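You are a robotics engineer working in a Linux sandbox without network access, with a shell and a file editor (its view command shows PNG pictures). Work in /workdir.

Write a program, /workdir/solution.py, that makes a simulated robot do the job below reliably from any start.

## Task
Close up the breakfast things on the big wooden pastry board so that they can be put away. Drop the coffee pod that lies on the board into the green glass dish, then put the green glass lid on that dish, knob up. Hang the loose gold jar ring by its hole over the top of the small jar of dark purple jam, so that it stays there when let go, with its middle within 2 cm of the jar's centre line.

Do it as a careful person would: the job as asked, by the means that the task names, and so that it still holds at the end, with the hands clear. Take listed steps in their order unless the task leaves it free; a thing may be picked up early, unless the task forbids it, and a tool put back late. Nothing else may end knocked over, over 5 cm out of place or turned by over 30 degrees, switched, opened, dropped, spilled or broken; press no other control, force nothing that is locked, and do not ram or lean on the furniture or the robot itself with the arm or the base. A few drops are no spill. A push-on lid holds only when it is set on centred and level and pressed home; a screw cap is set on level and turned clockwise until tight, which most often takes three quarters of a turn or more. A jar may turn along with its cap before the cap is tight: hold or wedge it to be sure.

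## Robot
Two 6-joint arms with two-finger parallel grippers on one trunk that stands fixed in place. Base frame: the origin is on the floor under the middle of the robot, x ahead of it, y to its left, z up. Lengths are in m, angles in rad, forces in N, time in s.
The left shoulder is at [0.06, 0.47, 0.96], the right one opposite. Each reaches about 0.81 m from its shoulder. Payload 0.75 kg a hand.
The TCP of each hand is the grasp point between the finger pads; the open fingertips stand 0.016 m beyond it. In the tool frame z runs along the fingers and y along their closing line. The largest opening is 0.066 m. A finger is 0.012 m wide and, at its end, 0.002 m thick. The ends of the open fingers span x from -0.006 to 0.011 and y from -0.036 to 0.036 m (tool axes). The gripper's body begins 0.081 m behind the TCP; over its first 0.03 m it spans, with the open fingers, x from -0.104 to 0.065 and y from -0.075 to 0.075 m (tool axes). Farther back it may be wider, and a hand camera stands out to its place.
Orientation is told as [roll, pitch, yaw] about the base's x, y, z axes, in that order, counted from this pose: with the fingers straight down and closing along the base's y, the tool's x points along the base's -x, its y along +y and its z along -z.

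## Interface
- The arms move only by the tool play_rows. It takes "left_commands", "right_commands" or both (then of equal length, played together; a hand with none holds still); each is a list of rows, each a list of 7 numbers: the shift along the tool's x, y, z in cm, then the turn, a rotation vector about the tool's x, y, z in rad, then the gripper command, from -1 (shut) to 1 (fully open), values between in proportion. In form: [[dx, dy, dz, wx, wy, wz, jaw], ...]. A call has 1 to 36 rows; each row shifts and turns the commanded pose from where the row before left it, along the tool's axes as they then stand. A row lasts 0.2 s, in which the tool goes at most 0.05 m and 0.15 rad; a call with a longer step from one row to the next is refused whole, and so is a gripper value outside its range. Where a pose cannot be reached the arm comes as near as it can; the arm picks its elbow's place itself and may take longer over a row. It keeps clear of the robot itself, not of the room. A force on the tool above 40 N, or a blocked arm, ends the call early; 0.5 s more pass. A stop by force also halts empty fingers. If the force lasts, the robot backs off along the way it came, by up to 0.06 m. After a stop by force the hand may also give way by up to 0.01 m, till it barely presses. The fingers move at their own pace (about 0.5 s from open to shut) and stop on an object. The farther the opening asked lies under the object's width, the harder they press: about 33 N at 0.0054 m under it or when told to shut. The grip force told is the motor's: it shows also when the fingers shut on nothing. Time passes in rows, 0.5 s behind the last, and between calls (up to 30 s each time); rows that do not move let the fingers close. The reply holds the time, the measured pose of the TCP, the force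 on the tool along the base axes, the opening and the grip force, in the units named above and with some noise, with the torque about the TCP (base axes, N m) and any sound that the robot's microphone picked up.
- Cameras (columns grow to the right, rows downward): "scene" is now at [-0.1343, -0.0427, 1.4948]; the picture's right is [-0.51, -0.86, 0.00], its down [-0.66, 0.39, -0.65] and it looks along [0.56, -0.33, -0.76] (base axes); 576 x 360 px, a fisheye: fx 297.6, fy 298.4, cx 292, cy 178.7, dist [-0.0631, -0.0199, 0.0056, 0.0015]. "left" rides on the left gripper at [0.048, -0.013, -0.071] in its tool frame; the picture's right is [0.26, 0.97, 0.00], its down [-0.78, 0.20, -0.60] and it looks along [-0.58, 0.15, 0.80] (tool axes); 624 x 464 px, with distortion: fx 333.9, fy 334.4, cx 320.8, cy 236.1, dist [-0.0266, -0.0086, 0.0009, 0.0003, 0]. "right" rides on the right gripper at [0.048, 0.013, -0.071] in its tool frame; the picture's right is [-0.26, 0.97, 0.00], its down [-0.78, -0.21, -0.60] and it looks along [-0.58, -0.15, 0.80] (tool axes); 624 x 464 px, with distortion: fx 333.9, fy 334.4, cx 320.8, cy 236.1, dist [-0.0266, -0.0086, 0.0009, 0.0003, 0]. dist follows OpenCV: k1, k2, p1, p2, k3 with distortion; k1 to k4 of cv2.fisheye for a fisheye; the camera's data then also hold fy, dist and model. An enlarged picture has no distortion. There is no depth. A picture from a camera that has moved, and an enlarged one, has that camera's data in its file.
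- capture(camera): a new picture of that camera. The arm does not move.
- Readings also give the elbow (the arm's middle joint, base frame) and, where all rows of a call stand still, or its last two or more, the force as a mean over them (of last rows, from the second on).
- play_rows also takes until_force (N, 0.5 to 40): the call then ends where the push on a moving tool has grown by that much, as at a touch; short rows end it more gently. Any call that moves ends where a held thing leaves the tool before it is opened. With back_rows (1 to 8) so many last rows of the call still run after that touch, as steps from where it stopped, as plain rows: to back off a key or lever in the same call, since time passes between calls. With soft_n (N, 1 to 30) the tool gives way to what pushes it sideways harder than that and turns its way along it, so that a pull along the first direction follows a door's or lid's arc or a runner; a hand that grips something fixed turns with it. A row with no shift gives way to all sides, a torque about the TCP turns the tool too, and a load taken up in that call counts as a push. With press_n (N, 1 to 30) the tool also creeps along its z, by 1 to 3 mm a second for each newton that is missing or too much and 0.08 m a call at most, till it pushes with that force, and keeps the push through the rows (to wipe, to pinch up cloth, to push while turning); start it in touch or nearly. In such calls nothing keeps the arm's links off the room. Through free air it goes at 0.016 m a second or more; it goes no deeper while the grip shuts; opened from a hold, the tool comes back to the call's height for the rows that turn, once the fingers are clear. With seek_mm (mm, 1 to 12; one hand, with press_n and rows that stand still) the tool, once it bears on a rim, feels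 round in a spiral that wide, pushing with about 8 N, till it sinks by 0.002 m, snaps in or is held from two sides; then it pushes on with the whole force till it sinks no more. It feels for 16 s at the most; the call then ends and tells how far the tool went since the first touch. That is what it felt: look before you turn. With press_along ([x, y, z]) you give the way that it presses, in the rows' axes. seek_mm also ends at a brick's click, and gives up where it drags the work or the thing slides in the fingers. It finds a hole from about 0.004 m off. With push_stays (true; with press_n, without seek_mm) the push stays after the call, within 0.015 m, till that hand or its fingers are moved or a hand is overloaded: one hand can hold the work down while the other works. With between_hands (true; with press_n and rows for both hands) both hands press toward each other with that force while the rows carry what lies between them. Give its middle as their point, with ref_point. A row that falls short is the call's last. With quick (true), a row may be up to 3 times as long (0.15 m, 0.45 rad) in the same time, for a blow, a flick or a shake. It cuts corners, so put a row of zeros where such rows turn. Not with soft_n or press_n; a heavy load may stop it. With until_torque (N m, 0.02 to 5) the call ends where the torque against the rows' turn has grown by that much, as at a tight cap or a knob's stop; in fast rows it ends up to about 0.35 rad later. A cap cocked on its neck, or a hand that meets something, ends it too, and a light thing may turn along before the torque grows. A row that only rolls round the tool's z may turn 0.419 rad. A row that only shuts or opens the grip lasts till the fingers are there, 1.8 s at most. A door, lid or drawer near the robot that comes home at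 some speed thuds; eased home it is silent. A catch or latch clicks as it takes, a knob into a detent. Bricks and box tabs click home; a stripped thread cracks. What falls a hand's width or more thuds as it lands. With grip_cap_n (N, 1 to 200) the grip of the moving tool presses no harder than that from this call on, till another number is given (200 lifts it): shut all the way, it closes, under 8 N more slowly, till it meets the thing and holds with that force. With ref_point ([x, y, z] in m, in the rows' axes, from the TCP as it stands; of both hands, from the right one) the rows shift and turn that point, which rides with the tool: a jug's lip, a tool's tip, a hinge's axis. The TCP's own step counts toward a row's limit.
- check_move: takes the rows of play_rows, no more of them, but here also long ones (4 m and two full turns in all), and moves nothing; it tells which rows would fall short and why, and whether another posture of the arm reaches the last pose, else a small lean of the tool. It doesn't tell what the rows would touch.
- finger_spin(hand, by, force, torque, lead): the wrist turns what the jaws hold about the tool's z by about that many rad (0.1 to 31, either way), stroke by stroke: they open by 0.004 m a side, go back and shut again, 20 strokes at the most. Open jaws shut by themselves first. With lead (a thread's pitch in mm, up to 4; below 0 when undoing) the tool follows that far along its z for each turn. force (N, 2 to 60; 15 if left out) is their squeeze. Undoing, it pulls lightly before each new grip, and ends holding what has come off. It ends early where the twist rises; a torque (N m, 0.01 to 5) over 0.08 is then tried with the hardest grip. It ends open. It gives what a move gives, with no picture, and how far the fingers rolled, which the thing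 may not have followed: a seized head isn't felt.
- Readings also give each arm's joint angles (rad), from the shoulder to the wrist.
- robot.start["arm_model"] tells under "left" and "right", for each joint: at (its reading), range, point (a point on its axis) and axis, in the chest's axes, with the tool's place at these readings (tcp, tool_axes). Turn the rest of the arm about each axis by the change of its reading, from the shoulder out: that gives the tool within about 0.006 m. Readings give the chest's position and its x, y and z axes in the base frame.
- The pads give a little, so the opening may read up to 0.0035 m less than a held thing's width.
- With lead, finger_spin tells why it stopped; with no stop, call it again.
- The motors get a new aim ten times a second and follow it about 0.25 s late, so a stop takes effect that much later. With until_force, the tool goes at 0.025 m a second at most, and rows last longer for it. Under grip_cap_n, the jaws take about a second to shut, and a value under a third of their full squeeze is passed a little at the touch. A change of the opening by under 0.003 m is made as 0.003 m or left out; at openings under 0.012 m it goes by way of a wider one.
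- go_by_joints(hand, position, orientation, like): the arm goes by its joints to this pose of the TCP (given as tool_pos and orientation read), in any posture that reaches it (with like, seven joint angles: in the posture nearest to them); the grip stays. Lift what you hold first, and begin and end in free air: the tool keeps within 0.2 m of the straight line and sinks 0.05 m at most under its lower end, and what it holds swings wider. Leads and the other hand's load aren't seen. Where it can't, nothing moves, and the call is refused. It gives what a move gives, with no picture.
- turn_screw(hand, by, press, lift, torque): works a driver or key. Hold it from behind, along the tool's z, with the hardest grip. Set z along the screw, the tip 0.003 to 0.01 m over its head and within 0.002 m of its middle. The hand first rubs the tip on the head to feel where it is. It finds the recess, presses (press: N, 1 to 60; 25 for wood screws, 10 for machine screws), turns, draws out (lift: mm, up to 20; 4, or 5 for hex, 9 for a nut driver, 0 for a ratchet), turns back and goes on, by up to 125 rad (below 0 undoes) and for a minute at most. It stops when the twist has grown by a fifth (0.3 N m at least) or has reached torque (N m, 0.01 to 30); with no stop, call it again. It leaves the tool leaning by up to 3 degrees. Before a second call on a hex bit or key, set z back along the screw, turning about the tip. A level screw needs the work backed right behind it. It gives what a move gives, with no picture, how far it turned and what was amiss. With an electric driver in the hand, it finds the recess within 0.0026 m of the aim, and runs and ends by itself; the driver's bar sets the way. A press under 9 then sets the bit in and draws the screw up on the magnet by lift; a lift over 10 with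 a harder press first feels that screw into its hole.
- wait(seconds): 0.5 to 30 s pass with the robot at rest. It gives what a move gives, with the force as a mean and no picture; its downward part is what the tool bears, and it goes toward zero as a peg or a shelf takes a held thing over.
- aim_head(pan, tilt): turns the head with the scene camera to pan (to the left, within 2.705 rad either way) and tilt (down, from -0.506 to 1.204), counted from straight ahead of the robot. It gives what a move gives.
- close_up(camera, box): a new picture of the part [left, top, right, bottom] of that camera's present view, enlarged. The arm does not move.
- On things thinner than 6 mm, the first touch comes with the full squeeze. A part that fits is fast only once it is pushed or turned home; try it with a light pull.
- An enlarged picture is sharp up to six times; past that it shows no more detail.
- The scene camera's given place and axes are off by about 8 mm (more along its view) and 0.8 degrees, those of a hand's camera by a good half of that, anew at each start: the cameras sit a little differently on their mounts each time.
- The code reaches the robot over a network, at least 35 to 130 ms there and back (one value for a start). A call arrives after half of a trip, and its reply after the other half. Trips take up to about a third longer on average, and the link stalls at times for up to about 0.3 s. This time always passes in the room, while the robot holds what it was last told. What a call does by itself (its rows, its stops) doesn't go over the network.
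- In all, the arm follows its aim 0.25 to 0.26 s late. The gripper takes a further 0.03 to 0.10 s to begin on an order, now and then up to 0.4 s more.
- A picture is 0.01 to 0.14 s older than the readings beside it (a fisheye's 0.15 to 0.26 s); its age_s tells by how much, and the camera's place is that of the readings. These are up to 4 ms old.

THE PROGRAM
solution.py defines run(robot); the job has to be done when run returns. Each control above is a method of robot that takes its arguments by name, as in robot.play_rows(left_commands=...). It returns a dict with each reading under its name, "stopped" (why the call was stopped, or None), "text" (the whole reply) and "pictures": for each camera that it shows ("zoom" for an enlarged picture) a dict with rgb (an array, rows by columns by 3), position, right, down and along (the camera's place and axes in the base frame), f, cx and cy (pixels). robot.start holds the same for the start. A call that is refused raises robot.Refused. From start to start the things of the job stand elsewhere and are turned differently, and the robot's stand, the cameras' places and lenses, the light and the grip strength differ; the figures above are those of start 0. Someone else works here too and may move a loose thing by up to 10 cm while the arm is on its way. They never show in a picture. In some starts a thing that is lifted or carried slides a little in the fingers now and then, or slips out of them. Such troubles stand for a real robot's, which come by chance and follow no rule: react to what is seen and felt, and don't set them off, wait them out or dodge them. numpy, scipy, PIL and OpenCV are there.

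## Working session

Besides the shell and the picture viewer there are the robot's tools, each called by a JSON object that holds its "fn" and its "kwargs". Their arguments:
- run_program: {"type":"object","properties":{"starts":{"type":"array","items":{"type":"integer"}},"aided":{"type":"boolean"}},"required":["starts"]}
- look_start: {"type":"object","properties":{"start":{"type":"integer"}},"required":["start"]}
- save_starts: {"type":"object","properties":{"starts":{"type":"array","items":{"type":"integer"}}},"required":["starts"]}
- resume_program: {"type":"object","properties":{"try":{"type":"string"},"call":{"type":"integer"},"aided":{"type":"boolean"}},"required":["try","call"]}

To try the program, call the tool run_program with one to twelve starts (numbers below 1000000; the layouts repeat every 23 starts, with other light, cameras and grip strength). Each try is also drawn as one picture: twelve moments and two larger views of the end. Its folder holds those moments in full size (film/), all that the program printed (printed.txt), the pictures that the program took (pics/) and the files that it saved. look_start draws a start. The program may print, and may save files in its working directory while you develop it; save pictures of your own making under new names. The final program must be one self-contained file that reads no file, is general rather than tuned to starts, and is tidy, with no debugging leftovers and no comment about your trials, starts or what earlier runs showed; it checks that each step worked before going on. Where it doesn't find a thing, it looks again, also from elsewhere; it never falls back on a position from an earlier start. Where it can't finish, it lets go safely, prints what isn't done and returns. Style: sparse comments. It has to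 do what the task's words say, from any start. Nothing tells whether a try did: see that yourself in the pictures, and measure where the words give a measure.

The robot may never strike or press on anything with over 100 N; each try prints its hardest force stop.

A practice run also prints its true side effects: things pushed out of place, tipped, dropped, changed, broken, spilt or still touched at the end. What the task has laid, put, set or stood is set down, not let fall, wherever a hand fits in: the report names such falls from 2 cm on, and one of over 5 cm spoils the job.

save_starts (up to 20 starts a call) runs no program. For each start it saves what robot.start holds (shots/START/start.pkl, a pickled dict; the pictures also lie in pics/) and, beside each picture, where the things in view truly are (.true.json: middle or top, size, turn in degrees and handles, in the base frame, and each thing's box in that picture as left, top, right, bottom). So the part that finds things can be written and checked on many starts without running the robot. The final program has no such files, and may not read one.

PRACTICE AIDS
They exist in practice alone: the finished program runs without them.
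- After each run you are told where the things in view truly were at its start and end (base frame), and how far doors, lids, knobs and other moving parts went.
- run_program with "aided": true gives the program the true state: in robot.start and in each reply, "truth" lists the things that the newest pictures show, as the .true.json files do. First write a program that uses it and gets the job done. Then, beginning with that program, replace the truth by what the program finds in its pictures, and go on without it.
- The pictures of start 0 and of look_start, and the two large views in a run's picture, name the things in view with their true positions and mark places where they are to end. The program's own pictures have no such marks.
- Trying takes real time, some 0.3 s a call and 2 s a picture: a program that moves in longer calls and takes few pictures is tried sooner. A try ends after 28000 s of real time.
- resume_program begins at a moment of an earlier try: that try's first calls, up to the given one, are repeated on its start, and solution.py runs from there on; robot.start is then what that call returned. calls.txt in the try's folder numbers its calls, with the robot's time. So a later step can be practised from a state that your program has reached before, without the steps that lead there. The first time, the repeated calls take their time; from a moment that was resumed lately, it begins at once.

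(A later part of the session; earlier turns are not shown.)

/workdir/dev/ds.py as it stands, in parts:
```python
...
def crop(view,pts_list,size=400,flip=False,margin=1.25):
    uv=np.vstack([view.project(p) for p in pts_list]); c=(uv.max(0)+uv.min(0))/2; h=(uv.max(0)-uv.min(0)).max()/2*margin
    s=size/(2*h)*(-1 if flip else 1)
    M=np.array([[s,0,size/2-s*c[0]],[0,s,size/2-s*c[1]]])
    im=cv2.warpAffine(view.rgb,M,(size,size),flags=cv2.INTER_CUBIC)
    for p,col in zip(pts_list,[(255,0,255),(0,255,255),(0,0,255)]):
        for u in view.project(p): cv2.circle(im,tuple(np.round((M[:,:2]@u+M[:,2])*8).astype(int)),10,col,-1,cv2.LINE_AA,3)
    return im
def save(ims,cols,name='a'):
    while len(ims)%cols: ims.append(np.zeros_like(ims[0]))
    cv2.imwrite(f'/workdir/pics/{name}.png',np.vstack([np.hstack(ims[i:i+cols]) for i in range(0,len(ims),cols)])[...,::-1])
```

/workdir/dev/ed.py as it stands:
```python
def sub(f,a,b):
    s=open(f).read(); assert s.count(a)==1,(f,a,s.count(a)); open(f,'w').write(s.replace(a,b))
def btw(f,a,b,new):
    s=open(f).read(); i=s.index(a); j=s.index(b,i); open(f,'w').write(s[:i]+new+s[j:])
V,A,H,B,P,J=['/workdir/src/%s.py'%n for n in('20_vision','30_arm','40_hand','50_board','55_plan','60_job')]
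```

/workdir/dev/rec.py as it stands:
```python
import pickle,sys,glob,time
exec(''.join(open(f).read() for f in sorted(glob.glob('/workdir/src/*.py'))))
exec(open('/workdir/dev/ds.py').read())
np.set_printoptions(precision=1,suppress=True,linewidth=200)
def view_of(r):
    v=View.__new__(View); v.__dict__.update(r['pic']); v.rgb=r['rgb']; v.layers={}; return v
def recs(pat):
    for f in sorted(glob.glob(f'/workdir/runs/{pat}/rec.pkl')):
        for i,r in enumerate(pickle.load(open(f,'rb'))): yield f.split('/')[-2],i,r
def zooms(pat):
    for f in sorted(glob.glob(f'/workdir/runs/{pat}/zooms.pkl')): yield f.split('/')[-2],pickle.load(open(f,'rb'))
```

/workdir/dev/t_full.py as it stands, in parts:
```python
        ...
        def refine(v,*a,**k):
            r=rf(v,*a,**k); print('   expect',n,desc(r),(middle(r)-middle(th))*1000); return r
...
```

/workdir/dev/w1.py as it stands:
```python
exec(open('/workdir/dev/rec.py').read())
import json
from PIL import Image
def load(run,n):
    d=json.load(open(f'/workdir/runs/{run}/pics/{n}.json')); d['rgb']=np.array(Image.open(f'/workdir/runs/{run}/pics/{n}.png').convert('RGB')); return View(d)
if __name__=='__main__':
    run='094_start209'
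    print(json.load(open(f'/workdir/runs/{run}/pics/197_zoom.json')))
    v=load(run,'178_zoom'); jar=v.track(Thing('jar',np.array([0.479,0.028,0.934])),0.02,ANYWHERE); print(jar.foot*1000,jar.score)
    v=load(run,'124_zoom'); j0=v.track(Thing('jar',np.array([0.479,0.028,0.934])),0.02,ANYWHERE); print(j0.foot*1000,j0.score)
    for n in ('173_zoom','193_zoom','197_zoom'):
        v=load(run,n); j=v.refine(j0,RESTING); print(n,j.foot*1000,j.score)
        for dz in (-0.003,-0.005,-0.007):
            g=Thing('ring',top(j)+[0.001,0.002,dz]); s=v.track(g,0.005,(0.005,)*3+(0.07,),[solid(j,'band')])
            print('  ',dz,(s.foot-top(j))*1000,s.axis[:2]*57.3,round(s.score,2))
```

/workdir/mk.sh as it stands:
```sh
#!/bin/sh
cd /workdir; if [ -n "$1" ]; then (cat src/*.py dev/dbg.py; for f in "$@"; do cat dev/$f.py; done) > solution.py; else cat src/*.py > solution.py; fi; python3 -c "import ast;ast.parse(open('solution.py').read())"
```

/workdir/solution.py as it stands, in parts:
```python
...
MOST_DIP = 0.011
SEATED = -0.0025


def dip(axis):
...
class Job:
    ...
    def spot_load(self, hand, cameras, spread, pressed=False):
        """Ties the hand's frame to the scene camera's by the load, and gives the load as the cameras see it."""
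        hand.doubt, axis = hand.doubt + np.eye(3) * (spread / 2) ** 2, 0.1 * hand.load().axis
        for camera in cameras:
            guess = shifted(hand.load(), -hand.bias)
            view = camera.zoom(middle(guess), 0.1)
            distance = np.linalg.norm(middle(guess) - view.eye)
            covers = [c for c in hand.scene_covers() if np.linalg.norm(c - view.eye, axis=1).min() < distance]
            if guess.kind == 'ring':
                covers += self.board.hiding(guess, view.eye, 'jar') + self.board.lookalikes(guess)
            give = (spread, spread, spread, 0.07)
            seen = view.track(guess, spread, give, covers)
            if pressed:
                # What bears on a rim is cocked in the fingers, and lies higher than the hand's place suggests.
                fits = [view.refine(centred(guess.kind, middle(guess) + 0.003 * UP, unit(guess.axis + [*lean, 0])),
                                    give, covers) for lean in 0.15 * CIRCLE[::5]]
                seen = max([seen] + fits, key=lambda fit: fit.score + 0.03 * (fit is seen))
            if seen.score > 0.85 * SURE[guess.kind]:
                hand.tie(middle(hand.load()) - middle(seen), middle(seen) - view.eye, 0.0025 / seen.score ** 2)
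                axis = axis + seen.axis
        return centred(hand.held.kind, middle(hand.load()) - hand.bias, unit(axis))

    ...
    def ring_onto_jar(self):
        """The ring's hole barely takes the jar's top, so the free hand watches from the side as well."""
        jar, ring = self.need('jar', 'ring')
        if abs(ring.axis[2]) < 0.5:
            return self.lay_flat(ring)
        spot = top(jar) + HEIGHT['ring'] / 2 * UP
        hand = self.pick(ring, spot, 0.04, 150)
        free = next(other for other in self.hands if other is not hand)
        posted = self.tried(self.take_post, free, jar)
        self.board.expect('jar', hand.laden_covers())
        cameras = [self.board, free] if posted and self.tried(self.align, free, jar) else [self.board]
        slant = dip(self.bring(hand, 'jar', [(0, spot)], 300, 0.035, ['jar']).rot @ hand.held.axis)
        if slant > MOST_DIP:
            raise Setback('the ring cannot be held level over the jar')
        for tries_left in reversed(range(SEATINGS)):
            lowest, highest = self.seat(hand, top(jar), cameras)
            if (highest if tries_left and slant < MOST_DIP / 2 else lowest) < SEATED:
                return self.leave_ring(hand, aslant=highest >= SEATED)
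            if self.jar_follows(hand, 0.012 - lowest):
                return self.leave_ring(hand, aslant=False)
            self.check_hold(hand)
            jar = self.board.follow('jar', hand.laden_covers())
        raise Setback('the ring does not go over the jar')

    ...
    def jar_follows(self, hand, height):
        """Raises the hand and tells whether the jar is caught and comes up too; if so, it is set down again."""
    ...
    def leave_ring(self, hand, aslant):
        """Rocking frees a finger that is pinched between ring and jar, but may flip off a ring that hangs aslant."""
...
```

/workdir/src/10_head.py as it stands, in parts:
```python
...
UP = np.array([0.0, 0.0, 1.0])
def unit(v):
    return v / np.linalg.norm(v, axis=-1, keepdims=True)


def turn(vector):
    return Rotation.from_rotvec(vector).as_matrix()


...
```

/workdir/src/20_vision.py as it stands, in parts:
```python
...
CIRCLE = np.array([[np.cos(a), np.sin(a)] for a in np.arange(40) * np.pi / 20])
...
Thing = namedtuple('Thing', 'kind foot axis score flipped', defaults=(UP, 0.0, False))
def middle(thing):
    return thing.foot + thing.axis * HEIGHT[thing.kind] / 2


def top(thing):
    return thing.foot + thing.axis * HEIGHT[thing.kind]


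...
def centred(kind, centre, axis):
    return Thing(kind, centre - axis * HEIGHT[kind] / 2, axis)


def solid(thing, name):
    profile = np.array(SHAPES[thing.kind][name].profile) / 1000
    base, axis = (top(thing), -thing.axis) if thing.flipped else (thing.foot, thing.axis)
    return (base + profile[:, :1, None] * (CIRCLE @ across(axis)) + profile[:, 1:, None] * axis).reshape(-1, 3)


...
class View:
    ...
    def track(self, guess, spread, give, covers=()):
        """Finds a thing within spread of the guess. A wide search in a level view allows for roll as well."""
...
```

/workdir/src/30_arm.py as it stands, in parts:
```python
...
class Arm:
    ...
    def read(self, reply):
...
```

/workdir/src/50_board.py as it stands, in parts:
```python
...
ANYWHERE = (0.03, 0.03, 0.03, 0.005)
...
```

{"fn": "run_program", "kwargs": {"starts": [0,1,2,3,4,5,6,8,12,19], "aided": true}}

```text
start 0: the program ran to its end; ended at 88 s after 89 calls; force stops 0; side effects: none; picture: runs/102_start0/film.png
truly, at the start (base frame, m): coffee pod middle [0.485, 0.135, 0.956], turned 0.0 degrees; candy dish middle [0.505, -0.085, 0.967], turned 0.0 degrees; candy dish lid middle [0.505, -0.235, 0.983], turned 0.0 degrees; jar ring middle [0.487, 0.04, 0.942], turned 0.0 degrees; preserve jar middle [0.58, 0.03, 0.98], turned 0.0 degrees
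truly, at the end (base frame, m): coffee pod middle [0.485, 0.135, 0.956], turned 0.0 degrees; candy dish middle [0.505, -0.085, 0.967], turned 0.0 degrees; candy dish lid middle [0.505, -0.235, 0.983], turned 0.0 degrees; jar ring middle [0.499, 0.041, 0.942], turned 20.0 degrees; preserve jar middle [0.585, 0.024, 0.98], turned -5.0 degrees
truly, parts that move: island top drawer slides from 0 (shut) to 410 (open) mm: 0 at the start, 0 to 0 on the way, 0 at the end
      F 44 left [-22.5, 16.2, -8.0] [0.5913, 0.0647, 1.0716] [0.05, -0.798, -0.759] [0.642, 0.651, 0.0, 0.756, 0.042, 0.937, -0.108]
      F 61 left [-21.6, 17.2, -5.1] [0.5984, 0.053, 1.0492] [0.056, -0.859, -0.768] [0.649, 0.658, 0.0, 0.85, 0.049, 0.777, -0.113]
off -6 h [-1.  1.] held [-2. -1. 54.] 2 0; caught False Setback: the ring does not go over the jar
open [-86.  17. -38.] 0 0; END [-86.  17. -38.] 0 0; False

start 1: the program ran to its end; ended at 67 s after 79 calls; force stops 0; side effects: none; picture: runs/102_start1/film.png
truly, at the start (base frame, m): coffee pod middle [0.421, 0.135, 0.956], turned 0.0 degrees; candy dish middle [0.441, -0.085, 0.967], turned 0.0 degrees; candy dish lid middle [0.441, -0.235, 0.983], turned 0.0 degrees; jar ring middle [0.423, 0.04, 0.942], turned 0.0 degrees; preserve jar middle [0.516, 0.03, 0.98], turned 0.0 degrees; ramekin middle [0.511, 0.145, 0.957], turned 0.0 degrees
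truly, at the end (base frame, m): coffee pod middle [0.421, 0.135, 0.956], turned 0.0 degrees; candy dish middle [0.441, -0.085, 0.967], turned 0.0 degrees; candy dish lid middle [0.441, -0.235, 0.983], turned 0.0 degrees; jar ring middle [0.51, 0.023, 1.025], turned -36.0 degrees; preserve jar middle [0.516, 0.029, 0.98], turned 0.0 degrees; ramekin middle [0.511, 0.145, 0.957], turned 0.0 degrees; pastry board middle [0.761, -0.048, 0.922], turned -1.0 degrees
truly, parts that move: island top drawer slides from 0 (shut) to 410 (open) mm: 0 at the start, 0 to 0 on the way, 0 at the end
      F 46 left [-24.0, 15.8, -11.6] [0.4909, 0.0407, 1.0803] [-0.077, -0.74, -1.307] [0.625, 0.557, 0.0, 0.866, 0.543, 1.203, -0.777]
off -6 h [-5.  2.] held [ 0. -2. 54.] 2 0; open [-6. -6. 45.] 37 0; caught False left1 [-6. -6. 45.] 37 0; END [-6. -6. 45.] 37 0; True

start 2: the program ran to its end; ended at 78 s after 81 calls; force stops 0; side effects: none; picture: runs/102_start2/film.png
truly, at the start (base frame, m): coffee pod middle [0.38, 0.135, 0.956], turned 0.0 degrees; candy dish middle [0.4, -0.085, 0.967], turned 0.0 degrees; candy dish lid middle [0.4, -0.235, 0.983], turned 0.0 degrees; jar ring middle [0.382, 0.04, 0.942], turned 0.0 degrees; preserve jar middle [0.475, 0.03, 0.98], turned 0.0 degrees; ramekin middle [0.47, 0.145, 0.957], turned 0.0 degrees
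truly, at the end (base frame, m): coffee pod middle [0.38, 0.135, 0.956], turned 0.0 degrees; candy dish middle [0.4, -0.085, 0.967], turned 0.0 degrees; candy dish lid middle [0.4, -0.235, 0.983], turned 0.0 degrees; jar ring middle [0.386, 0.036, 0.942], turned -10.0 degrees; preserve jar middle [0.475, 0.029, 0.98], turned 0.0 degrees; ramekin middle [0.47, 0.145, 0.957], turned 0.0 degrees; pastry board middle [0.72, -0.048, 0.922], turned -1.0 degrees
truly, parts that move: island top drawer slides from 0 (shut) to 410 (open) mm: 0 at the start, 0 to 0 on the way, 0 at the end
      F 42 left [-20.8, 16.9, -11.8] [0.4469, 0.0238, 1.0815] [0.078, -0.625, -1.47] [0.745, 0.487, 0.0, 0.932, 0.358, 1.203, -0.74]
off -6 h [-1.  0.] held [ 1.  0. 53.] 2 0; caught False Setback: the ring does not go over the jar
open [-89.   7. -38.] 0 0; END [-89.   7. -38.] 0 0; False

start 3: the program ran to its end; ended at 79 s after 84 calls; force stops 0; side effects: none; picture: runs/102_start3/film.png
truly, at the start (base frame, m): coffee pod middle [0.441, 0.235, 0.956], turned 0.0 degrees; candy dish middle [0.461, 0.015, 0.967], turned 0.0 degrees; candy dish lid middle [0.461, -0.135, 0.983], turned 0.0 degrees; jar ring middle [0.443, 0.14, 0.942], turned 0.0 degrees; preserve jar middle [0.536, 0.13, 0.98], turned 0.0 degrees; ramekin middle [0.531, 0.245, 0.957], turned 0.0 degrees
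truly, at the end (base frame, m): coffee pod middle [0.441, 0.235, 0.956], turned 0.0 degrees; candy dish middle [0.461, 0.015, 0.967], turned 0.0 degrees; candy dish lid middle [0.461, -0.135, 0.983], turned 0.0 degrees; jar ring middle [0.445, 0.137, 0.942], turned -3.0 degrees; preserve jar middle [0.537, 0.129, 0.98], turned -1.0 degrees; ramekin middle [0.531, 0.245, 0.957], turned 0.0 degrees
truly, parts that move: island top drawer slides from 0 (shut) to 410 (open) mm: 0 at the start, 0 to 0 on the way, 0 at the end
off -6 h [-1.  1.] held [-2. -1. 54.] 2 0; caught False Setback: the ring does not go over the jar
open [-92.   8. -38.] 0 0; END [-92.   8. -38.] 0 0; False

start 4: the program ran to its end; ended at 69 s after 76 calls; force stops 0; side effects: none; picture: runs/102_start4/film.png
truly, at the start (base frame, m): coffee pod middle [0.459, 0.135, 0.956], turned 0.0 degrees; candy dish middle [0.479, -0.085, 0.967], turned 0.0 degrees; candy dish lid middle [0.479, -0.235, 0.983], turned 0.0 degrees; jar ring middle [0.461, 0.04, 0.942], turned 0.0 degrees; preserve jar middle [0.554, 0.03, 0.98], turned 0.0 degrees; ramekin middle [0.549, 0.145, 0.957], turned 0.0 degrees
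truly, at the end (base frame, m): coffee pod middle [0.459, 0.135, 0.956], turned 0.0 degrees; candy dish middle [0.479, -0.085, 0.967], turned 0.0 degrees; candy dish lid middle [0.479, -0.235, 0.983], turned 0.0 degrees; jar ring middle [0.556, 0.024, 1.004], turned -28.0 degrees; preserve jar middle [0.554, 0.026, 0.98], turned -5.0 degrees
truly, parts that move: island top drawer slides from 0 (shut) to 410 (open) mm: 0 at the start, 0 to 0 on the way, 0 at the end
off -6 h [-9. -7.] held [ 3. -2. 47.] 1 0; open [ 2. -1. 24.] 0 0; left0 [ 2. -2. 24.] 0 0; END [ 2. -2. 24.] 0 0; True

start 5: the program ran to its end; ended at 65 s after 79 calls; force stops 0; side effects: none; picture: runs/102_start5/film.png
truly, at the start (base frame, m): coffee pod middle [0.38, 0.185, 0.956], turned 0.0 degrees; candy dish middle [0.4, -0.035, 0.967], turned 0.0 degrees; candy dish lid middle [0.4, -0.185, 0.983], turned 0.0 degrees; jar ring middle [0.382, 0.09, 0.942], turned 0.0 degrees; preserve jar middle [0.475, 0.08, 0.98], turned 0.0 degrees; ramekin middle [0.47, 0.195, 0.957], turned 0.0 degrees
truly, at the end (base frame, m): coffee pod middle [0.38, 0.185, 0.956], turned 0.0 degrees; candy dish middle [0.4, -0.035, 0.967], turned 0.0 degrees; candy dish lid middle [0.4, -0.185, 0.983], turned 0.0 degrees; jar ring middle [0.431, 0.085, 0.968], turned -95.0 degrees; preserve jar middle [0.475, 0.078, 0.98], turned 1.0 degrees; ramekin middle [0.47, 0.195, 0.957], turned 0.0 degrees; pastry board middle [0.72, 0.002, 0.922], turned -1.0 degrees
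truly, parts that move: island top drawer slides from 0 (shut) to 410 (open) mm: 0 at the start, 0 to 0 on the way, 0 at the end
off -6 h [-4.  3.] held [-2. -2. 54.] 1 1; open [-29.   4.  39.] 46 0; caught False left1 [-45.   6. -11.] 90 0; END [-44.   7. -12.] 90 0; False

start 6: the program ran to its end; ended at 63 s after 79 calls; force stops 0; side effects: none; picture: runs/102_start6/film.png
truly, at the start (base frame, m): coffee pod middle [0.389, 0.235, 0.956], turned 0.0 degrees; candy dish middle [0.409, 0.015, 0.967], turned 0.0 degrees; candy dish lid middle [0.409, -0.135, 0.983], turned 0.0 degrees; jar ring middle [0.391, 0.14, 0.942], turned 0.0 degrees; preserve jar middle [0.484, 0.13, 0.98], turned 0.0 degrees; ramekin middle [0.479, 0.245, 0.957], turned 0.0 degrees
truly, at the end (base frame, m): coffee pod middle [0.389, 0.235, 0.956], turned 0.0 degrees; candy dish middle [0.409, 0.015, 0.967], turned 0.0 degrees; candy dish lid middle [0.409, -0.135, 0.983], turned 0.0 degrees; jar ring middle [0.482, 0.129, 1.028], turned -40.0 degrees; preserve jar middle [0.484, 0.129, 0.98], turned 0.0 degrees; ramekin middle [0.479, 0.245, 0.957], turned 0.0 degrees; pastry board middle [0.729, 0.052, 0.922], turned -1.0 degrees
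truly, parts that move: island top drawer slides from 0 (shut) to 410 (open) mm: 0 at the start, 0 to 0 on the way, 0 at the end
off -6 h [-5.  1.] held [-1. -1. 52.] 5 0; open [-2.  0. 48.] 14 0; caught False left1 [-2.  0. 48.] 14 0; END [-2.  0. 48.] 14 0; True

start 8: the program ran to its end; ended at 74 s after 83 calls; force stops 0; side effects: none; picture: runs/102_start8/film.png
truly, at the start (base frame, m): coffee pod middle [0.457, 0.235, 0.956], turned 0.0 degrees; candy dish middle [0.477, 0.015, 0.967], turned 0.0 degrees; candy dish lid middle [0.477, -0.135, 0.983], turned 0.0 degrees; jar ring middle [0.459, 0.14, 0.942], turned 0.0 degrees; preserve jar middle [0.552, 0.13, 0.98], turned 0.0 degrees; ramekin middle [0.547, 0.245, 0.957], turned 0.0 degrees
truly, at the end (base frame, m): coffee pod middle [0.457, 0.235, 0.956], turned 0.0 degrees; candy dish middle [0.477, 0.015, 0.967], turned 0.0 degrees; candy dish lid middle [0.477, -0.135, 0.983], turned 0.0 degrees; jar ring middle [0.46, 0.14, 0.942], turned 0.0 degrees; preserve jar middle [0.552, 0.129, 0.98], turned -1.0 degrees; ramekin middle [0.547, 0.245, 0.957], turned 0.0 degrees
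truly, parts that move: island top drawer slides from 0 (shut) to 410 (open) mm: 0 at the start, 0 to 0 on the way, 0 at the end
      F 44 left [-24.2, 12.1, -11.9] [0.5213, 0.1181, 1.0846] [-0.01, -0.644, -1.307] [0.499, 0.501, 0.0, 0.904, 0.476, 1.299, -0.84]
off -6 h [-2.  0.] held [ 1.  0. 53.] 3 0; caught False Setback: the ring does not go over the jar
open [-92.  11. -38.] 0 0; END [-92.  11. -38.] 0 0; False

start 12: the program ran to its end; ended at 80 s after 92 calls; force stops 0; side effects: none; picture: runs/102_start12/film.png
truly, at the start (base frame, m): coffee pod middle [0.555, 0.226, 0.956], turned 0.0 degrees; candy dish middle [0.575, 0.006, 0.967], turned 0.0 degrees; candy dish lid middle [0.575, -0.144, 0.983], turned 0.0 degrees; jar ring middle [0.557, 0.131, 0.942], turned 0.0 degrees; preserve jar middle [0.65, 0.121, 0.98], turned 0.0 degrees
truly, at the end (base frame, m): coffee pod middle [0.555, 0.226, 0.956], turned 0.0 degrees; candy dish middle [0.575, 0.006, 0.967], turned 0.0 degrees; candy dish lid middle [0.575, -0.144, 0.983], turned 0.0 degrees; jar ring middle [0.57, 0.134, 0.942], turned 28.0 degrees; preserve jar middle [0.655, 0.117, 0.98], turned 0.0 degrees
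truly, parts that move: island top drawer slides from 0 (shut) to 410 (open) mm: 0 at the start, 0 to 0 on the way, 0 at the end
off -6 h [0. 1.] held [-1. -5. 55.] 0 0; caught False Setback: the ring does not go over the jar
open [-85.  17. -38.] 0 0; END [-85.  17. -38.] 0 0; False

start 19: the program ran to its end; ended at 87 s after 93 calls; force stops 0; side effects: none; picture: runs/102_start19/film.png
truly, at the start (base frame, m): coffee pod middle [0.555, 0.159, 0.956], turned 0.0 degrees; candy dish middle [0.575, -0.061, 0.967], turned 0.0 degrees; candy dish lid middle [0.575, -0.211, 0.983], turned 0.0 degrees; jar ring middle [0.557, 0.064, 0.942], turned 0.0 degrees; preserve jar middle [0.65, 0.054, 0.98], turned 0.0 degrees
truly, at the end (base frame, m): coffee pod middle [0.555, 0.159, 0.956], turned 0.0 degrees; candy dish middle [0.575, -0.061, 0.967], turned 0.0 degrees; candy dish lid middle [0.575, -0.211, 0.983], turned 0.0 degrees; jar ring middle [0.567, 0.065, 0.942], turned 20.0 degrees; preserve jar middle [0.651, 0.054, 0.98], turned -1.0 degrees
truly, parts that move: island top drawer slides from 0 (shut) to 410 (open) mm: 0 at the start, 0 to 0 on the way, 0 at the end
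      F 46 left [-25.8, 13.4, -8.6] [0.6561, 0.0996, 1.0782] [0.005, -1.01, -0.62] [0.538, 0.677, 0.0, 0.801, 0.105, 0.66, -0.127]
      F 54 left [-24.5, 16.6, -7.0] [0.657, 0.0882, 1.0586] [-0.03, -1.024, -0.59] [0.552, 0.698, 0.0, 0.834, 0.11, 0.588, -0.112]
      F 57 left [28.9, -17.1, 5.0] [0.6575, 0.0871, 1.0668] [-0.031, -1.04, -0.59] [0.552, 0.696, 0.0, 0.82, 0.117, 0.59, -0.117]
      F 60 left [27.9, -18.4, 5.0] [0.6559, 0.0883, 1.0567] [-0.035, -1.043, -0.59] [0.55, 0.682, 0.0, 0.881, 0.134, 0.541, -0.138]
off -6 h [1. 3.] held [-1. -5. 56.] 4 0;       F 74 left [-26.6, 15.4, -8.9] [0.6643, 0.0846, 1.0531] [-0.042, -0.967, -0.574] [0.55, 0.791, 0.0, 0.656, 0.091, 0.731, -0.082]
caught False Setback: the ring has slid to the ends of the fingers
open [-84.  11. -38.] 0 0; END [-84.  11. -38.] 0 0; False
```

```bash
cd /workdir && cat > dev/w5.py <<'E'
__name__='x'
exec(open('/workdir/dev/w1.py').read())
import os
for run,jp in (('102_start5',[0.475,0.08]),('102_start1',[0.516,0.03]),('102_start6',[0.484,0.13]),('102_start2',[0.475,0.03])):
    ns=sorted(f[:-4] for f in os.listdir(f'/workdir/runs/{run}/pics') if f.endswith('png'))
    k=max(i for i,n in enumerate(ns) if 'right' in n)
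    J=Thing('jar',np.array(jp+[0.934]))
    v=load(run,ns[k+4]); j=v.track(J,0.05,(0.03,0.03,0.03,0.06)); j=v.track(j,0.006,(0.015,)*3+(0.04,))
    fix=turn(np.cross(j.axis,UP)); T=top(j); jr=Thing('jar',T-0.092*UP)
    js=load(run,ns[k+1]).track(J,0.02,ANYWHERE)
    m=max(i for i,n in enumerate(ns) if 'zoom' in n and load(run,n).eye[2]<1.4)
    a=load(run,ns[m-1]); b=load(run,ns[m]); b.eye=T+fix@(b.eye-T); b.axes=b.axes@fix.T
    print(run,ns[m],round(j.score,2),round(js.score,2))
    for v,j in ((a,js),(b,jr)):
        g=Thing('ring',top(j)+[0,0,-0.003]); cov=[solid(j,'band')]; give=(0.005,)*3+(0.07,)
        s=v.track(g,0.005,give,cov)
        fits=sorted([v.refine(centred('ring',middle(g)+0.003*UP,unit(UP+[*l,0])),give,cov) for l in 0.15*CIRCLE[::5]],key=lambda f:-f.score)
        print('  ',*[f'{(s.foot-top(j))*1000} {s.axis[:2]*57.3} {s.score:.2f} |' for s in [s]+fits[:2]])
E
python3 dev/w5.py
```

```text
102_start5 074_zoom 0.57 0.55
   [ 0.6 -0.8 -2.3] [-0.1  0.1] 0.08 | [-0.1  0.5  1. ] [5.9 6.9] 0.12 | [0.3 1.3 2. ] [9.1 2.9] 0.12 |
   [ 1.1  0.1 -3.4] [-0.1  0. ] 0.03 | [-5.4 -0.2  3.5] [ 9.5 -0.1] 0.06 | [-5.  -0.9  4.8] [6.9 5.7] 0.06 |
102_start1 074_zoom 0.59 0.55
   [ 0.3 -0.3 -2.5] [ 0.  -0.2] 0.07 | [2.8 5.  3.7] [-6.3 -6.8] 0.12 | [3.2 4.  5.2] [ -0.1 -10.3] 0.12 |
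   [6.3 0.9 3.4] [ 1.5 -2.4] 0.44 | [5.6 0.2 0.1] [ 1.3 -9.4] 0.41 | [ 6.9 -0.1  1.5] [-8.1 -7.2] 0.41 |
102_start6 074_zoom 0.46 0.58
   [ 0.3  1.5 -2.3] [0.3 1.1] 0.30 | [-2.3 -3.  -2.9] [ -3.  -11.8] 0.41 | [-1.3 -1.4 -3.5] [-5.7 -5.4] 0.34 |
   [10.6 -1.2 -6.1] [-1.5  2.1] 0.77 | [ 6.2 -1.3 -7.3] [-3.8 -0.5] 0.61 | [ 7.3 -1.7 -6.1] [-1.8  1.8] 0.58 |
102_start2 070_zoom 0.94 0.55
   [-1.3 -1.4 -4.5] [ 0.4 -0.8] 0.23 | [-4.9 -3.3 -4.2] [10.9 -0.1] 0.36 | [-4.2 -3.8 -4.1] [ 7.4 -6.4] 0.35 |
   [ 7.8 -0.2 -5.9] [0.7 5.3] 0.79 | [ 7.8 -1.8 -5. ] [1.1 6.7] 0.80 | [ 7.7 -1.6 -5. ] [1.5 6.6] 0.80 |
```

```bash
cd /workdir && python3 - <<'E'
import json,glob
for r in ('102_start5','102_start2'):
  print([(f.split('/')[-1][:5],round(json.load(open(f))['position'][2],1)) for f in sorted(glob.glob(f'runs/{r}/pics/*.json')) if 'true' not in f][24:])
E
```

```text
[('041_l', 1.0), ('045_r', 1.1), ('046_z', 1.1), ('047_z', 1.1), ('048_z', 1.1), ('054_l', 1.1), ('055_z', 1.5), ('056_z', 1.5), ('057_z', 1.5), ('058_z', 1.1), ('060_z', 1.5), ('061_z', 1.1), ('068_z', 1.5), ('069_z', 1.1), ('070_z', 1.5), ('071_z', 1.1), ('073_z', 1.5), ('074_z', 1.1), ('075_z', 1.5), ('077_z', 1.5), ('080_z', 1.5), ('081_z', 1.5), ('087_z', 1.5), ('088_z', 1.5), ('089_z', 1.5)]
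[('042_r', 1.1), ('043_z', 1.1), ('044_z', 1.1), ('045_z', 1.1), ('049_l', 1.1), ('050_z', 1.5), ('051_z', 1.5), ('052_z', 1.5), ('053_z', 1.1), ('055_z', 1.5), ('056_z', 1.1), ('064_z', 1.5), ('065_z', 1.1), ('066_z', 1.5), ('067_z', 1.1), ('069_z', 1.5), ('070_z', 1.1), ('071_z', 1.5), ('073_z', 1.5), ('075_l', 1.1), ('076_z', 1.5), ('083_z', 1.5), ('090_z', 1.5), ('091_z', 1.5), ('092_z', 1.5)]
```

```bash
cd /workdir && sed -i 's/v=load(run,ns\[k+4\])/v=load(run,ns[k+3])/; s/js=load(run,ns\[k+1\]).track(J,0.02,ANYWHERE)/js=max((load(run,n).track(J,0.02,ANYWHERE) for n in ns[7:14]),key=lambda f:f.score)/' dev/w5.py && python3 dev/w5.py
```

```text
102_start5 074_zoom 0.77 0.73
   [-0.2 -1.5 -1.9] [-1.3 -0.3] 0.44 | [-0.4 -1.4 -2.6] [-4.  0.] 0.43 | [-1.3 -1.5 -2. ] [-3.3  1.6] 0.43 |
   [-3.7  0.5 -0.4] [-1.  -0.8] 0.88 | [-3.7 -0.4 -0.2] [-0.7 -0.4] 0.87 | [-3.8  0.8 -0.6] [-1.2 -1.3] 0.87 |
102_start1 074_zoom 0.69 0.79
   [-0.6 -1.  -3.8] [-0.6 -0.2] 0.39 | [-0.7 -1.2 -3.8] [-5.8  1.8] 0.39 | [-2.  -0.2 -4.3] [-5.  -5.2] 0.38 |
   [-1.7 -1.1 -0.3] [-1.3 -1.6] 0.85 | [-1.8 -1.2 -0.3] [-0.8 -1.7] 0.85 | [-1.8 -0.5 -0.6] [-0.9 -2.5] 0.85 |
102_start6 074_zoom 0.73 0.77
   [-0.8  0.2 -2.1] [-3.7 -0. ] 0.40 | [-1.4 -0.2 -2.4] [-6.  -1.2] 0.43 | [-1.6 -0.2 -2.2] [-5.9 -2.3] 0.42 |
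   [-1.7  0.8 -2.5] [-3.7 -2.7] 0.74 | [-1.7 -0.5 -1.9] [-4.5 -1.5] 0.83 | [-1.8 -1.  -1.5] [-4.5 -0.5] 0.82 |
102_start2 070_zoom 0.74 0.78
   [-0.  -0.  -3.1] [ 0.5 -0.8] 0.31 | [-2.4  0.5 -4.4] [-8.8 -1.7] 0.44 | [-2.4  0.6 -3.9] [-7.7 -4.9] 0.38 |
   [-0.   0.6 -0.7] [-1.6  0.6] 0.84 | [ 0.   0.7 -0.8] [-2.1  0.4] 0.84 | [ 0.  -0.1 -0.5] [-1.9  1.1] 0.84 |
```

```bash
cd /workdir && python3 - <<'E'
from PIL import Image, ImageDraw
fs=['102_start5/pics/073_zoom','102_start5/pics/074_zoom','102_start1/pics/073_zoom','102_start6/pics/073_zoom']
im=Image.new('RGB',(1400,350))
for i,n in enumerate(fs):
    a=Image.open('runs/'+n+'.png').convert('RGB'); w,h=a.size; s=min(w,h)*0.3
    a=a.crop((w/2-s,h/2-s,w/2+s,h/2+s)).resize((350,350),Image.LANCZOS)
    if i==1: a=a.rotate(180)
    im.paste(a,(350*i,0))
im.save('pics/a.png')
E
```

```text
(no output)
```

View /workdir/pics/a.png

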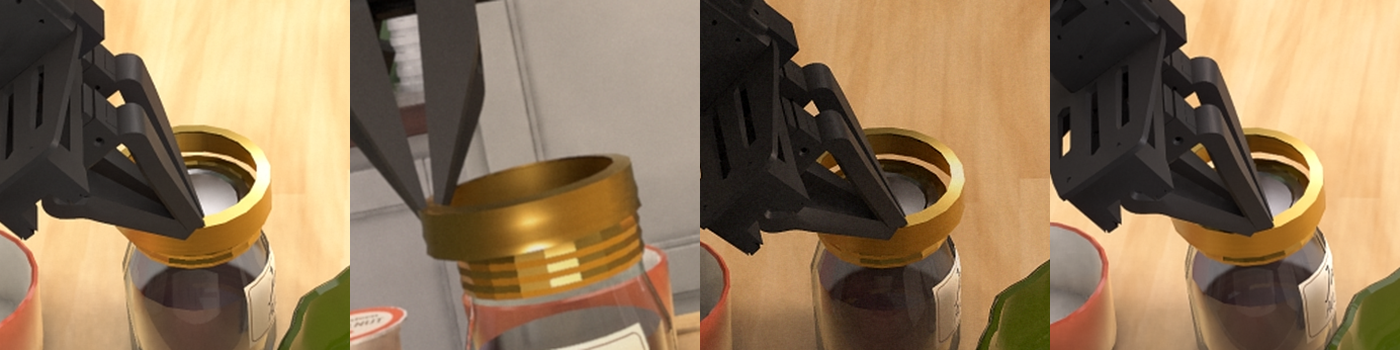

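```bash
cd /workdir && cat > dev/w6.py <<'E'
exec(open('/workdir/dev/rec.py').read())
P=[]
for pat in ('07[256]*','08*'):
  prev=None
  for run,i,r in recs(pat):
    g=Thing(*r['guess'])
    if g.kind!='ring' or r['pic']['dist'] is not None or not r['truth']: prev=None; continue
    v=view_of(r); a=v.track(g,r['spread'],r['give'],r['covers'])
    fits=[v.refine(centred('ring',middle(g)+0.003*UP,unit(g.axis+[*l,0])),r['give'],r['covers']) for l in 0.15*CIRCLE[::5]] if r['spread']==0.005 else []
    b=max([a]+fits,key=lambda f:f.score+0.03*(f is a))
    if v.eye[2]>1.4: prev=(g,a,b)
    elif prev: P.append((prev[0],(prev[1],a),(prev[2],b),r['truth']['tilt'],r['spread'])); prev=None
for sp in (0.012,0.005):
  for m in (1,2)[:1+(sp==0.005)]:
    for k in (0,4,6,10):
        e=[abs(np.degrees(np.arccos(unit(0.1*p[0].axis+sum((s.score/0.75)**k*s.axis for s in p[m] if s.score>0.476))[2]))-p[3]) for p in P if p[4]==sp]
        print(sp,m,k,len(e),round(np.mean(e),2),np.percentile(e,[50,90,97,100]))
E
python3 dev/w6.py
```

```text
0.012 1 0 34 0.57 [0.5 1.  1.3 1.8]
0.012 1 4 34 0.49 [0.4 1.  1.1 1.3]
0.012 1 6 34 0.48 [0.4 0.9 1.  1.3]
0.012 1 10 34 0.51 [0.4 1.  1.  1.2]
0.005 1 0 95 0.76 [0.6 1.3 2.3 7.3]
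0.005 1 4 95 0.76 [0.5 1.4 2.3 7.9]
0.005 1 6 95 0.76 [0.5 1.4 2.3 8.2]
0.005 1 10 95 0.78 [0.5 1.5 2.5 8.7]
0.005 2 0 95 0.75 [0.6 1.5 2.8 4.6]
0.005 2 4 95 0.74 [0.6 1.6 2.4 4.8]
0.005 2 6 95 0.73 [0.5 1.5 2.3 4.9]
0.005 2 10 95 0.73 [0.6 1.4 2.4 5.3]
```

```bash
cd /workdir && python3 - <<'E'
exec(open('/workdir/dev/ed.py').read())
sub(J,'''            if (highest if tries_left and slant < MOST_DIP / 2 else lowest) < SEATED:
                return self.leave_ring(hand, aslant=highest >= SEATED)
            if self.jar_follows(hand, 0.012 - lowest):
''','''            if highest < SEATED:
                return self.leave_ring(hand, aslant=False)
            if lowest < HOOKED and (slant > MOST_DIP / 2 or not tries_left):
                return self.leave_ring(hand, aslant=True)
            if self.jar_follows(hand, 0.012 - lowest):
''')
sub(J,'SEATED = -0.0025\n','SEATED = -0.0025\nHOOKED = -0.005\n')
sub(J,'axis = axis + seen.axis','axis = axis + (seen.score / 0.75) ** 6 * seen.axis')
E
./mk.sh; awk 'length>120' solution.py; diff bak/solution_094.py solution.py | grep -c '^[<>]'; python3 -m pyflakes solution.py 2>&1 | head; cp solution.py bak/solution_103.py; cp -r src bak/src_103
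```

```text
116
python3.13: No module named pyflakes
```

{"fn": "run_program", "kwargs": {"starts": [212,213,214,215,216,217,218,219,220,221,222,223]}}

```text
start 212: the program ran to its end; ended at 153 s after 146 calls; force stops 0; side effects: none; picture: runs/103_start212/film.png
truly, at the start (base frame, m): coffee pod middle [0.38, 0.185, 0.956], turned 0.0 degrees; candy dish middle [0.4, -0.035, 0.967], turned 0.0 degrees; candy dish lid middle [0.4, -0.185, 0.983], turned 0.0 degrees; jar ring middle [0.382, 0.09, 0.942], turned 0.0 degrees; preserve jar middle [0.475, 0.08, 0.98], turned 0.0 degrees; ramekin middle [0.47, 0.195, 0.957], turned 0.0 degrees
truly, at the end (base frame, m): candy dish middle [0.4, -0.035, 0.967], turned 0.0 degrees; candy dish lid middle [0.402, -0.036, 1.049], turned 32.0 degrees; jar ring middle [0.482, 0.078, 1.004], turned 24.0 degrees; preserve jar middle [0.479, 0.078, 0.98], turned -7.0 degrees; ramekin middle [0.47, 0.195, 0.957], turned 0.0 degrees
Done.

start 213: the program ran to its end; ended at 221 s after 220 calls; force stops 0; side effects: none; picture: runs/103_start213/film.png
truly, at the start (base frame, m): coffee pod middle [0.389, 0.235, 0.956], turned 0.0 degrees; candy dish middle [0.409, 0.015, 0.967], turned 0.0 degrees; candy dish lid middle [0.409, -0.135, 0.983], turned 0.0 degrees; jar ring middle [0.391, 0.14, 0.942], turned 0.0 degrees; preserve jar middle [0.484, 0.13, 0.98], turned 0.0 degrees; ramekin middle [0.479, 0.245, 0.957], turned 0.0 degrees
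truly, at the end (base frame, m): candy dish middle [0.409, 0.015, 0.967], turned 0.0 degrees; candy dish lid middle [0.409, 0.014, 1.049], turned 38.0 degrees; jar ring middle [0.496, 0.128, 1.004], turned -24.0 degrees; preserve jar middle [0.494, 0.128, 0.98], turned 4.0 degrees; ramekin middle [0.479, 0.245, 0.957], turned 0.0 degrees
truly, parts that move: island top drawer slides from 0 (shut) to 410 (open) mm: 0 at the start, 0 to 0 on the way, 0 at the end
Done.

start 214: the program ran to its end; ended at 190 s after 198 calls; force stops 0; side effects: none; picture: runs/103_start214/film.png
truly, at the start (base frame, m): coffee pod middle [0.394, 0.135, 0.956], turned 0.0 degrees; candy dish middle [0.414, -0.085, 0.967], turned 0.0 degrees; candy dish lid middle [0.414, -0.235, 0.983], turned 0.0 degrees; jar ring middle [0.396, 0.04, 0.942], turned 0.0 degrees; preserve jar middle [0.489, 0.03, 0.98], turned 0.0 degrees; ramekin middle [0.484, 0.145, 0.957], turned 0.0 degrees
truly, at the end (base frame, m): candy dish middle [0.414, -0.085, 0.967], turned 0.0 degrees; candy dish lid middle [0.411, -0.081, 1.049], turned 42.0 degrees; jar ring middle [0.491, 0.029, 1.004], turned 11.0 degrees; preserve jar middle [0.489, 0.028, 0.98], turned 0.0 degrees; ramekin middle [0.484, 0.145, 0.957], turned 0.0 degrees
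truly, parts that move: island top drawer slides from 0 (shut) to 410 (open) mm: 0 at the start, 0 to 0 on the way, 0 at the end
Setback: the right arm was stopped: stopped in row 5 (right hand): the held thing left the tool; the commanded pose is now the measured one
Setback: the lid has been moved
Done.

start 215: the program ran to its end; ended at 162 s after 165 calls; force stops 0; side effects: none; picture: runs/103_start215/film.png
truly, at the start (base frame, m): coffee pod middle [0.457, 0.235, 0.956], turned 0.0 degrees; candy dish middle [0.477, 0.015, 0.967], turned 0.0 degrees; candy dish lid middle [0.477, -0.135, 0.983], turned 0.0 degrees; jar ring middle [0.459, 0.14, 0.942], turned 0.0 degrees; preserve jar middle [0.552, 0.13, 0.98], turned 0.0 degrees; ramekin middle [0.547, 0.245, 0.957], turned 0.0 degrees
truly, at the end (base frame, m): candy dish middle [0.477, 0.015, 0.967], turned 0.0 degrees; candy dish lid middle [0.477, 0.013, 1.049], turned 17.0 degrees; jar ring middle [0.556, 0.127, 1.004], turned -21.0 degrees; preserve jar middle [0.554, 0.128, 0.98], turned -2.0 degrees; ramekin middle [0.547, 0.245, 0.957], turned 0.0 degrees
truly, parts that move: island top drawer slides from 0 (shut) to 410 (open) mm: 0 at the start, 0 to 0 on the way, 0 at the end
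Done.

start 216: the program ran to its end; ended at 197 s after 203 calls; force stops 0; side effects: none; picture: runs/103_start216/film.png
truly, at the start (base frame, m): coffee pod middle [0.475, 0.185, 0.956], turned 0.0 degrees; candy dish middle [0.495, -0.035, 0.967], turned 0.0 degrees; candy dish lid middle [0.495, -0.185, 0.983], turned 0.0 degrees; jar ring middle [0.477, 0.09, 0.942], turned 0.0 degrees; preserve jar middle [0.57, 0.08, 0.98], turned 0.0 degrees; ramekin middle [0.565, 0.195, 0.957], turned 0.0 degrees
truly, at the end (base frame, m): candy dish middle [0.495, -0.034, 0.967], turned 0.0 degrees; candy dish lid middle [0.492, -0.037, 1.049], turned 41.0 degrees; jar ring middle [0.576, 0.079, 1.004], turned 23.0 degrees; preserve jar middle [0.574, 0.078, 0.98], turned -5.0 degrees; ramekin middle [0.565, 0.195, 0.957], turned 0.0 degrees
Setback: the lid has been moved
Setback: the right arm was stopped: stopped in row 7 (right hand): the held thing left the tool; the commanded pose is now the measured one
Done.

start 217: the program ran to its end; ended at 162 s after 166 calls; force stops 0; side effects: none; picture: runs/103_start217/film.png
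truly, at the start (base frame, m): coffee pod middle [0.4, 0.135, 0.956], turned 0.0 degrees; candy dish middle [0.42, -0.085, 0.967], turned 0.0 degrees; candy dish lid middle [0.42, -0.235, 0.983], turned 0.0 degrees; jar ring middle [0.402, 0.04, 0.942], turned 0.0 degrees; preserve jar middle [0.495, 0.03, 0.98], turned 0.0 degrees; ramekin middle [0.49, 0.145, 0.957], turned 0.0 degrees
truly, at the end (base frame, m): candy dish middle [0.42, -0.085, 0.967], turned 0.0 degrees; candy dish lid middle [0.421, -0.083, 1.049], turned 41.0 degrees; jar ring middle [0.492, 0.024, 1.004], turned 16.0 degrees; preserve jar middle [0.49, 0.023, 0.98], turned -5.0 degrees; ramekin middle [0.49, 0.145, 0.957], turned 0.0 degrees
truly, parts that move: island top drawer slides from 0 (shut) to 410 (open) mm: 0 at the start, 0 to 0 on the way, 0 at the end
Setback: the lid has been moved
Done.

start 218: the program ran to its end; ended at 156 s after 150 calls; force stops 0; side effects: none; picture: runs/103_start218/film.png
truly, at the start (base frame, m): coffee pod middle [0.489, 0.185, 0.956], turned 0.0 degrees; candy dish middle [0.509, -0.035, 0.967], turned 0.0 degrees; candy dish lid middle [0.509, -0.185, 0.983], turned 0.0 degrees; jar ring middle [0.491, 0.09, 0.942], turned 0.0 degrees; preserve jar middle [0.584, 0.08, 0.98], turned 0.0 degrees; ramekin middle [0.579, 0.195, 0.957], turned 0.0 degrees
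truly, at the end (base frame, m): candy dish middle [0.509, -0.035, 0.967], turned 0.0 degrees; candy dish lid middle [0.51, -0.037, 1.049], turned 26.0 degrees; jar ring middle [0.59, 0.079, 1.004], turned -30.0 degrees; preserve jar middle [0.587, 0.08, 0.98], turned -5.0 degrees; ramekin middle [0.579, 0.195, 0.957], turned 0.0 degrees
truly, parts that move: island top drawer slides from 0 (shut) to 410 (open) mm: 0 at the start, 0 to 0 on the way, 0 at the end
Done.

start 219: the program ran to its end; ended at 241 s after 260 calls; force stops 0; side effects: jar band was dropped, not set down; picture: runs/103_start219/film.png
truly, at the start (base frame, m): coffee pod middle [0.555, 0.226, 0.956], turned 0.0 degrees; candy dish middle [0.575, 0.006, 0.967], turned 0.0 degrees; candy dish lid middle [0.575, -0.144, 0.983], turned 0.0 degrees; jar ring middle [0.557, 0.131, 0.942], turned 0.0 degrees; preserve jar middle [0.65, 0.121, 0.98], turned 0.0 degrees
truly, at the end (base frame, m): candy dish middle [0.575, 0.006, 0.967], turned 0.0 degrees; candy dish lid middle [0.578, 0.008, 1.049], turned -1.0 degrees; jar ring middle [0.558, 0.108, 0.968], turned -17.0 degrees; preserve jar middle [0.65, 0.121, 0.98], turned 0.0 degrees
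truly, parts that move: island top drawer slides from 0 (shut) to 410 (open) mm: 0 at the start, 0 to 0 on the way, 0 at the end
Setback: the right arm was stopped: stopped in row 4 (right hand): the held thing left the tool; the commanded pose is now the measured one
Setback: the right arm was stopped: stopped in row 5 (right hand): the held thing left the tool; the commanded pose is now the measured one
Setback: the ring has slid to the ends of the fingers
Setback: the left arm was stopped: stopped in row 7 (left hand): the held thing left the tool; the commanded pose is now the measured one
Setback: there is no room to lay the ring flat
Setback: there is no room to lay the ring flat
Setback: there is no room to lay the ring flat
Setback: there is no room to lay the ring flat
Setback: there is no room to lay the ring flat
Not done: ring onto jar

start 220: the program ran to its end; ended at 165 s after 152 calls; force stops 0; side effects: none; picture: runs/103_start220/film.png
truly, at the start (base frame, m): coffee pod middle [0.474, 0.185, 0.956], turned 0.0 degrees; candy dish middle [0.494, -0.035, 0.967], turned 0.0 degrees; candy dish lid middle [0.494, -0.185, 0.983], turned 0.0 degrees; jar ring middle [0.476, 0.09, 0.942], turned 0.0 degrees; preserve jar middle [0.569, 0.08, 0.98], turned 0.0 degrees; ramekin middle [0.564, 0.195, 0.957], turned 0.0 degrees
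truly, at the end (base frame, m): candy dish middle [0.494, -0.035, 0.967], turned 0.0 degrees; candy dish lid middle [0.495, -0.035, 1.05], turned 40.0 degrees; jar ring middle [0.573, 0.078, 1.004], turned -36.0 degrees; preserve jar middle [0.571, 0.079, 0.98], turned -1.0 degrees; ramekin middle [0.564, 0.195, 0.957], turned 0.0 degrees
truly, parts that move: island top drawer slides from 0 (shut) to 410 (open) mm: 0 at the start, 0 to 0 on the way, 0 at the end
Done.

start 221: the program ran to its end; ended at 165 s after 157 calls; force stops 0; side effects: none; picture: runs/103_start221/film.png
truly, at the start (base frame, m): coffee pod middle [0.495, 0.185, 0.956], turned 0.0 degrees; candy dish middle [0.515, -0.035, 0.967], turned 0.0 degrees; candy dish lid middle [0.515, -0.185, 0.983], turned 0.0 degrees; jar ring middle [0.497, 0.09, 0.942], turned 0.0 degrees; preserve jar middle [0.59, 0.08, 0.98], turned 0.0 degrees; ramekin middle [0.585, 0.195, 0.957], turned 0.0 degrees
truly, at the end (base frame, m): candy dish middle [0.515, -0.035, 0.967], turned 0.0 degrees; candy dish lid middle [0.515, -0.034, 1.049], turned 33.0 degrees; jar ring middle [0.594, 0.079, 1.004], turned -23.0 degrees; preserve jar middle [0.591, 0.08, 0.98], turned 1.0 degrees; ramekin middle [0.585, 0.195, 0.957], turned 0.0 degrees
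truly, parts that move: island top drawer slides from 0 (shut) to 410 (open) mm: 0 at the start, 0 to 0 on the way, 0 at the end
Done.

start 222: the program ran to its end; ended at 163 s after 164 calls; force stops 0; side effects: none; picture: runs/103_start222/film.png
truly, at the start (base frame, m): coffee pod middle [0.503, 0.135, 0.956], turned 0.0 degrees; candy dish middle [0.523, -0.085, 0.967], turned 0.0 degrees; candy dish lid middle [0.523, -0.235, 0.983], turned 0.0 degrees; jar ring middle [0.505, 0.04, 0.942], turned 0.0 degrees; preserve jar middle [0.598, 0.03, 0.98], turned 0.0 degrees
truly, at the end (base frame, m): candy dish middle [0.523, -0.085, 0.967], turned 0.0 degrees; candy dish lid middle [0.521, -0.082, 1.049], turned 33.0 degrees; jar ring middle [0.594, 0.024, 1.004], turned -35.0 degrees; preserve jar middle [0.592, 0.025, 0.98], turned -4.0 degrees
truly, parts that move: island top drawer slides from 0 (shut) to 410 (open) mm: 0 at the start, 0 to 0 on the way, 0 at the end
Done.

start 223: the program ran to its end; ended at 209 s after 208 calls; force stops 0; side effects: none; picture: runs/103_start223/film.png
truly, at the start (base frame, m): coffee pod middle [0.463, 0.185, 0.956], turned 0.0 degrees; candy dish middle [0.483, -0.035, 0.967], turned 0.0 degrees; candy dish lid middle [0.483, -0.185, 0.983], turned 0.0 degrees; jar ring middle [0.465, 0.09, 0.942], turned 0.0 degrees; preserve jar middle [0.558, 0.08, 0.98], turned 0.0 degrees; ramekin middle [0.553, 0.195, 0.957], turned 0.0 degrees
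truly, at the end (base frame, m): candy dish middle [0.483, -0.035, 0.967], turned 0.0 degrees; candy dish lid middle [0.484, -0.034, 1.049], turned 36.0 degrees; jar ring middle [0.562, 0.083, 1.004], turned 18.0 degrees; preserve jar middle [0.56, 0.082, 0.98], turned -5.0 degrees; ramekin middle [0.553, 0.195, 0.957], turned 0.0 degrees
truly, parts that move: island top drawer slides from 0 (shut) to 410 (open) mm: 0 at the start, 0 to 0 on the way, 0 at the end
Setback: the lid has been moved
Setback: the right arm was stopped: stopped in row 6 (right hand): the held thing left the tool; the commanded pose is now the measured one
Done.
```

```bash
cd /workdir && python3 - <<'E'
from PIL import Image, ImageDraw
import glob
rs=['094_start200','103_start214','103_start216','103_start219','103_start223','103_start221']
im=Image.new('RGB',(260*7,195*6))
for j,r in enumerate(rs):
    fs=[f for f in sorted(glob.glob(f'runs/{r}/pics/*right.png'))][2:]
    print(r,[f[-13:-10] for f in fs])
    for i,f in enumerate(fs[1:8]):
        a=Image.open(f).convert('RGB').resize((260,195),Image.LANCZOS).rotate(180); ImageDraw.Draw(a).text((3,3),r[-3:]+' '+f[-13:-10],fill=(255,255,0)); im.paste(a,(260*i,195*j))
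im.save('pics/a.png')
E
grep -l "right hand): the held thing left" runs/*/printed.txt | cut -d/ -f2 | tr '\n' ' '; echo; grep -l "left hand): the held thing left" runs/*/printed.txt | cut -d/ -f2 | tr '\n' ' '
```

```text
094_start200 ['079', '085', '087', '092', '118', '121', '123', '128', '132', '170']
103_start214 ['072', '075', '078', '085', '127', '131', '134', '138', '142', '180']
103_start216 ['091', '095', '098', '106', '128', '132', '135', '140', '143', '187']
103_start219 ['074', '077', '080', '089', '110', '113', '116', '125', '149', '153', '155', '161', '164', '207', '254']
103_start223 ['094', '098', '101', '107', '127', '130', '136', '141', '145', '188']
103_start221 ['071', '074', '077', '081', '086', '134']
035_start19 037_start3 039_start6 040_start19 049_start19 049_start6 050_start6 065_start110 068_start17 073_start123 074_start124 083_start150 088_start185 094_start200 103_start214 103_start216 103_start219 103_start223 
006_start9 051_start19 058_start19 059_start19 063_start17 064_start40 065_start108 072_start5 083_start151 088_start176 103_start219 
```

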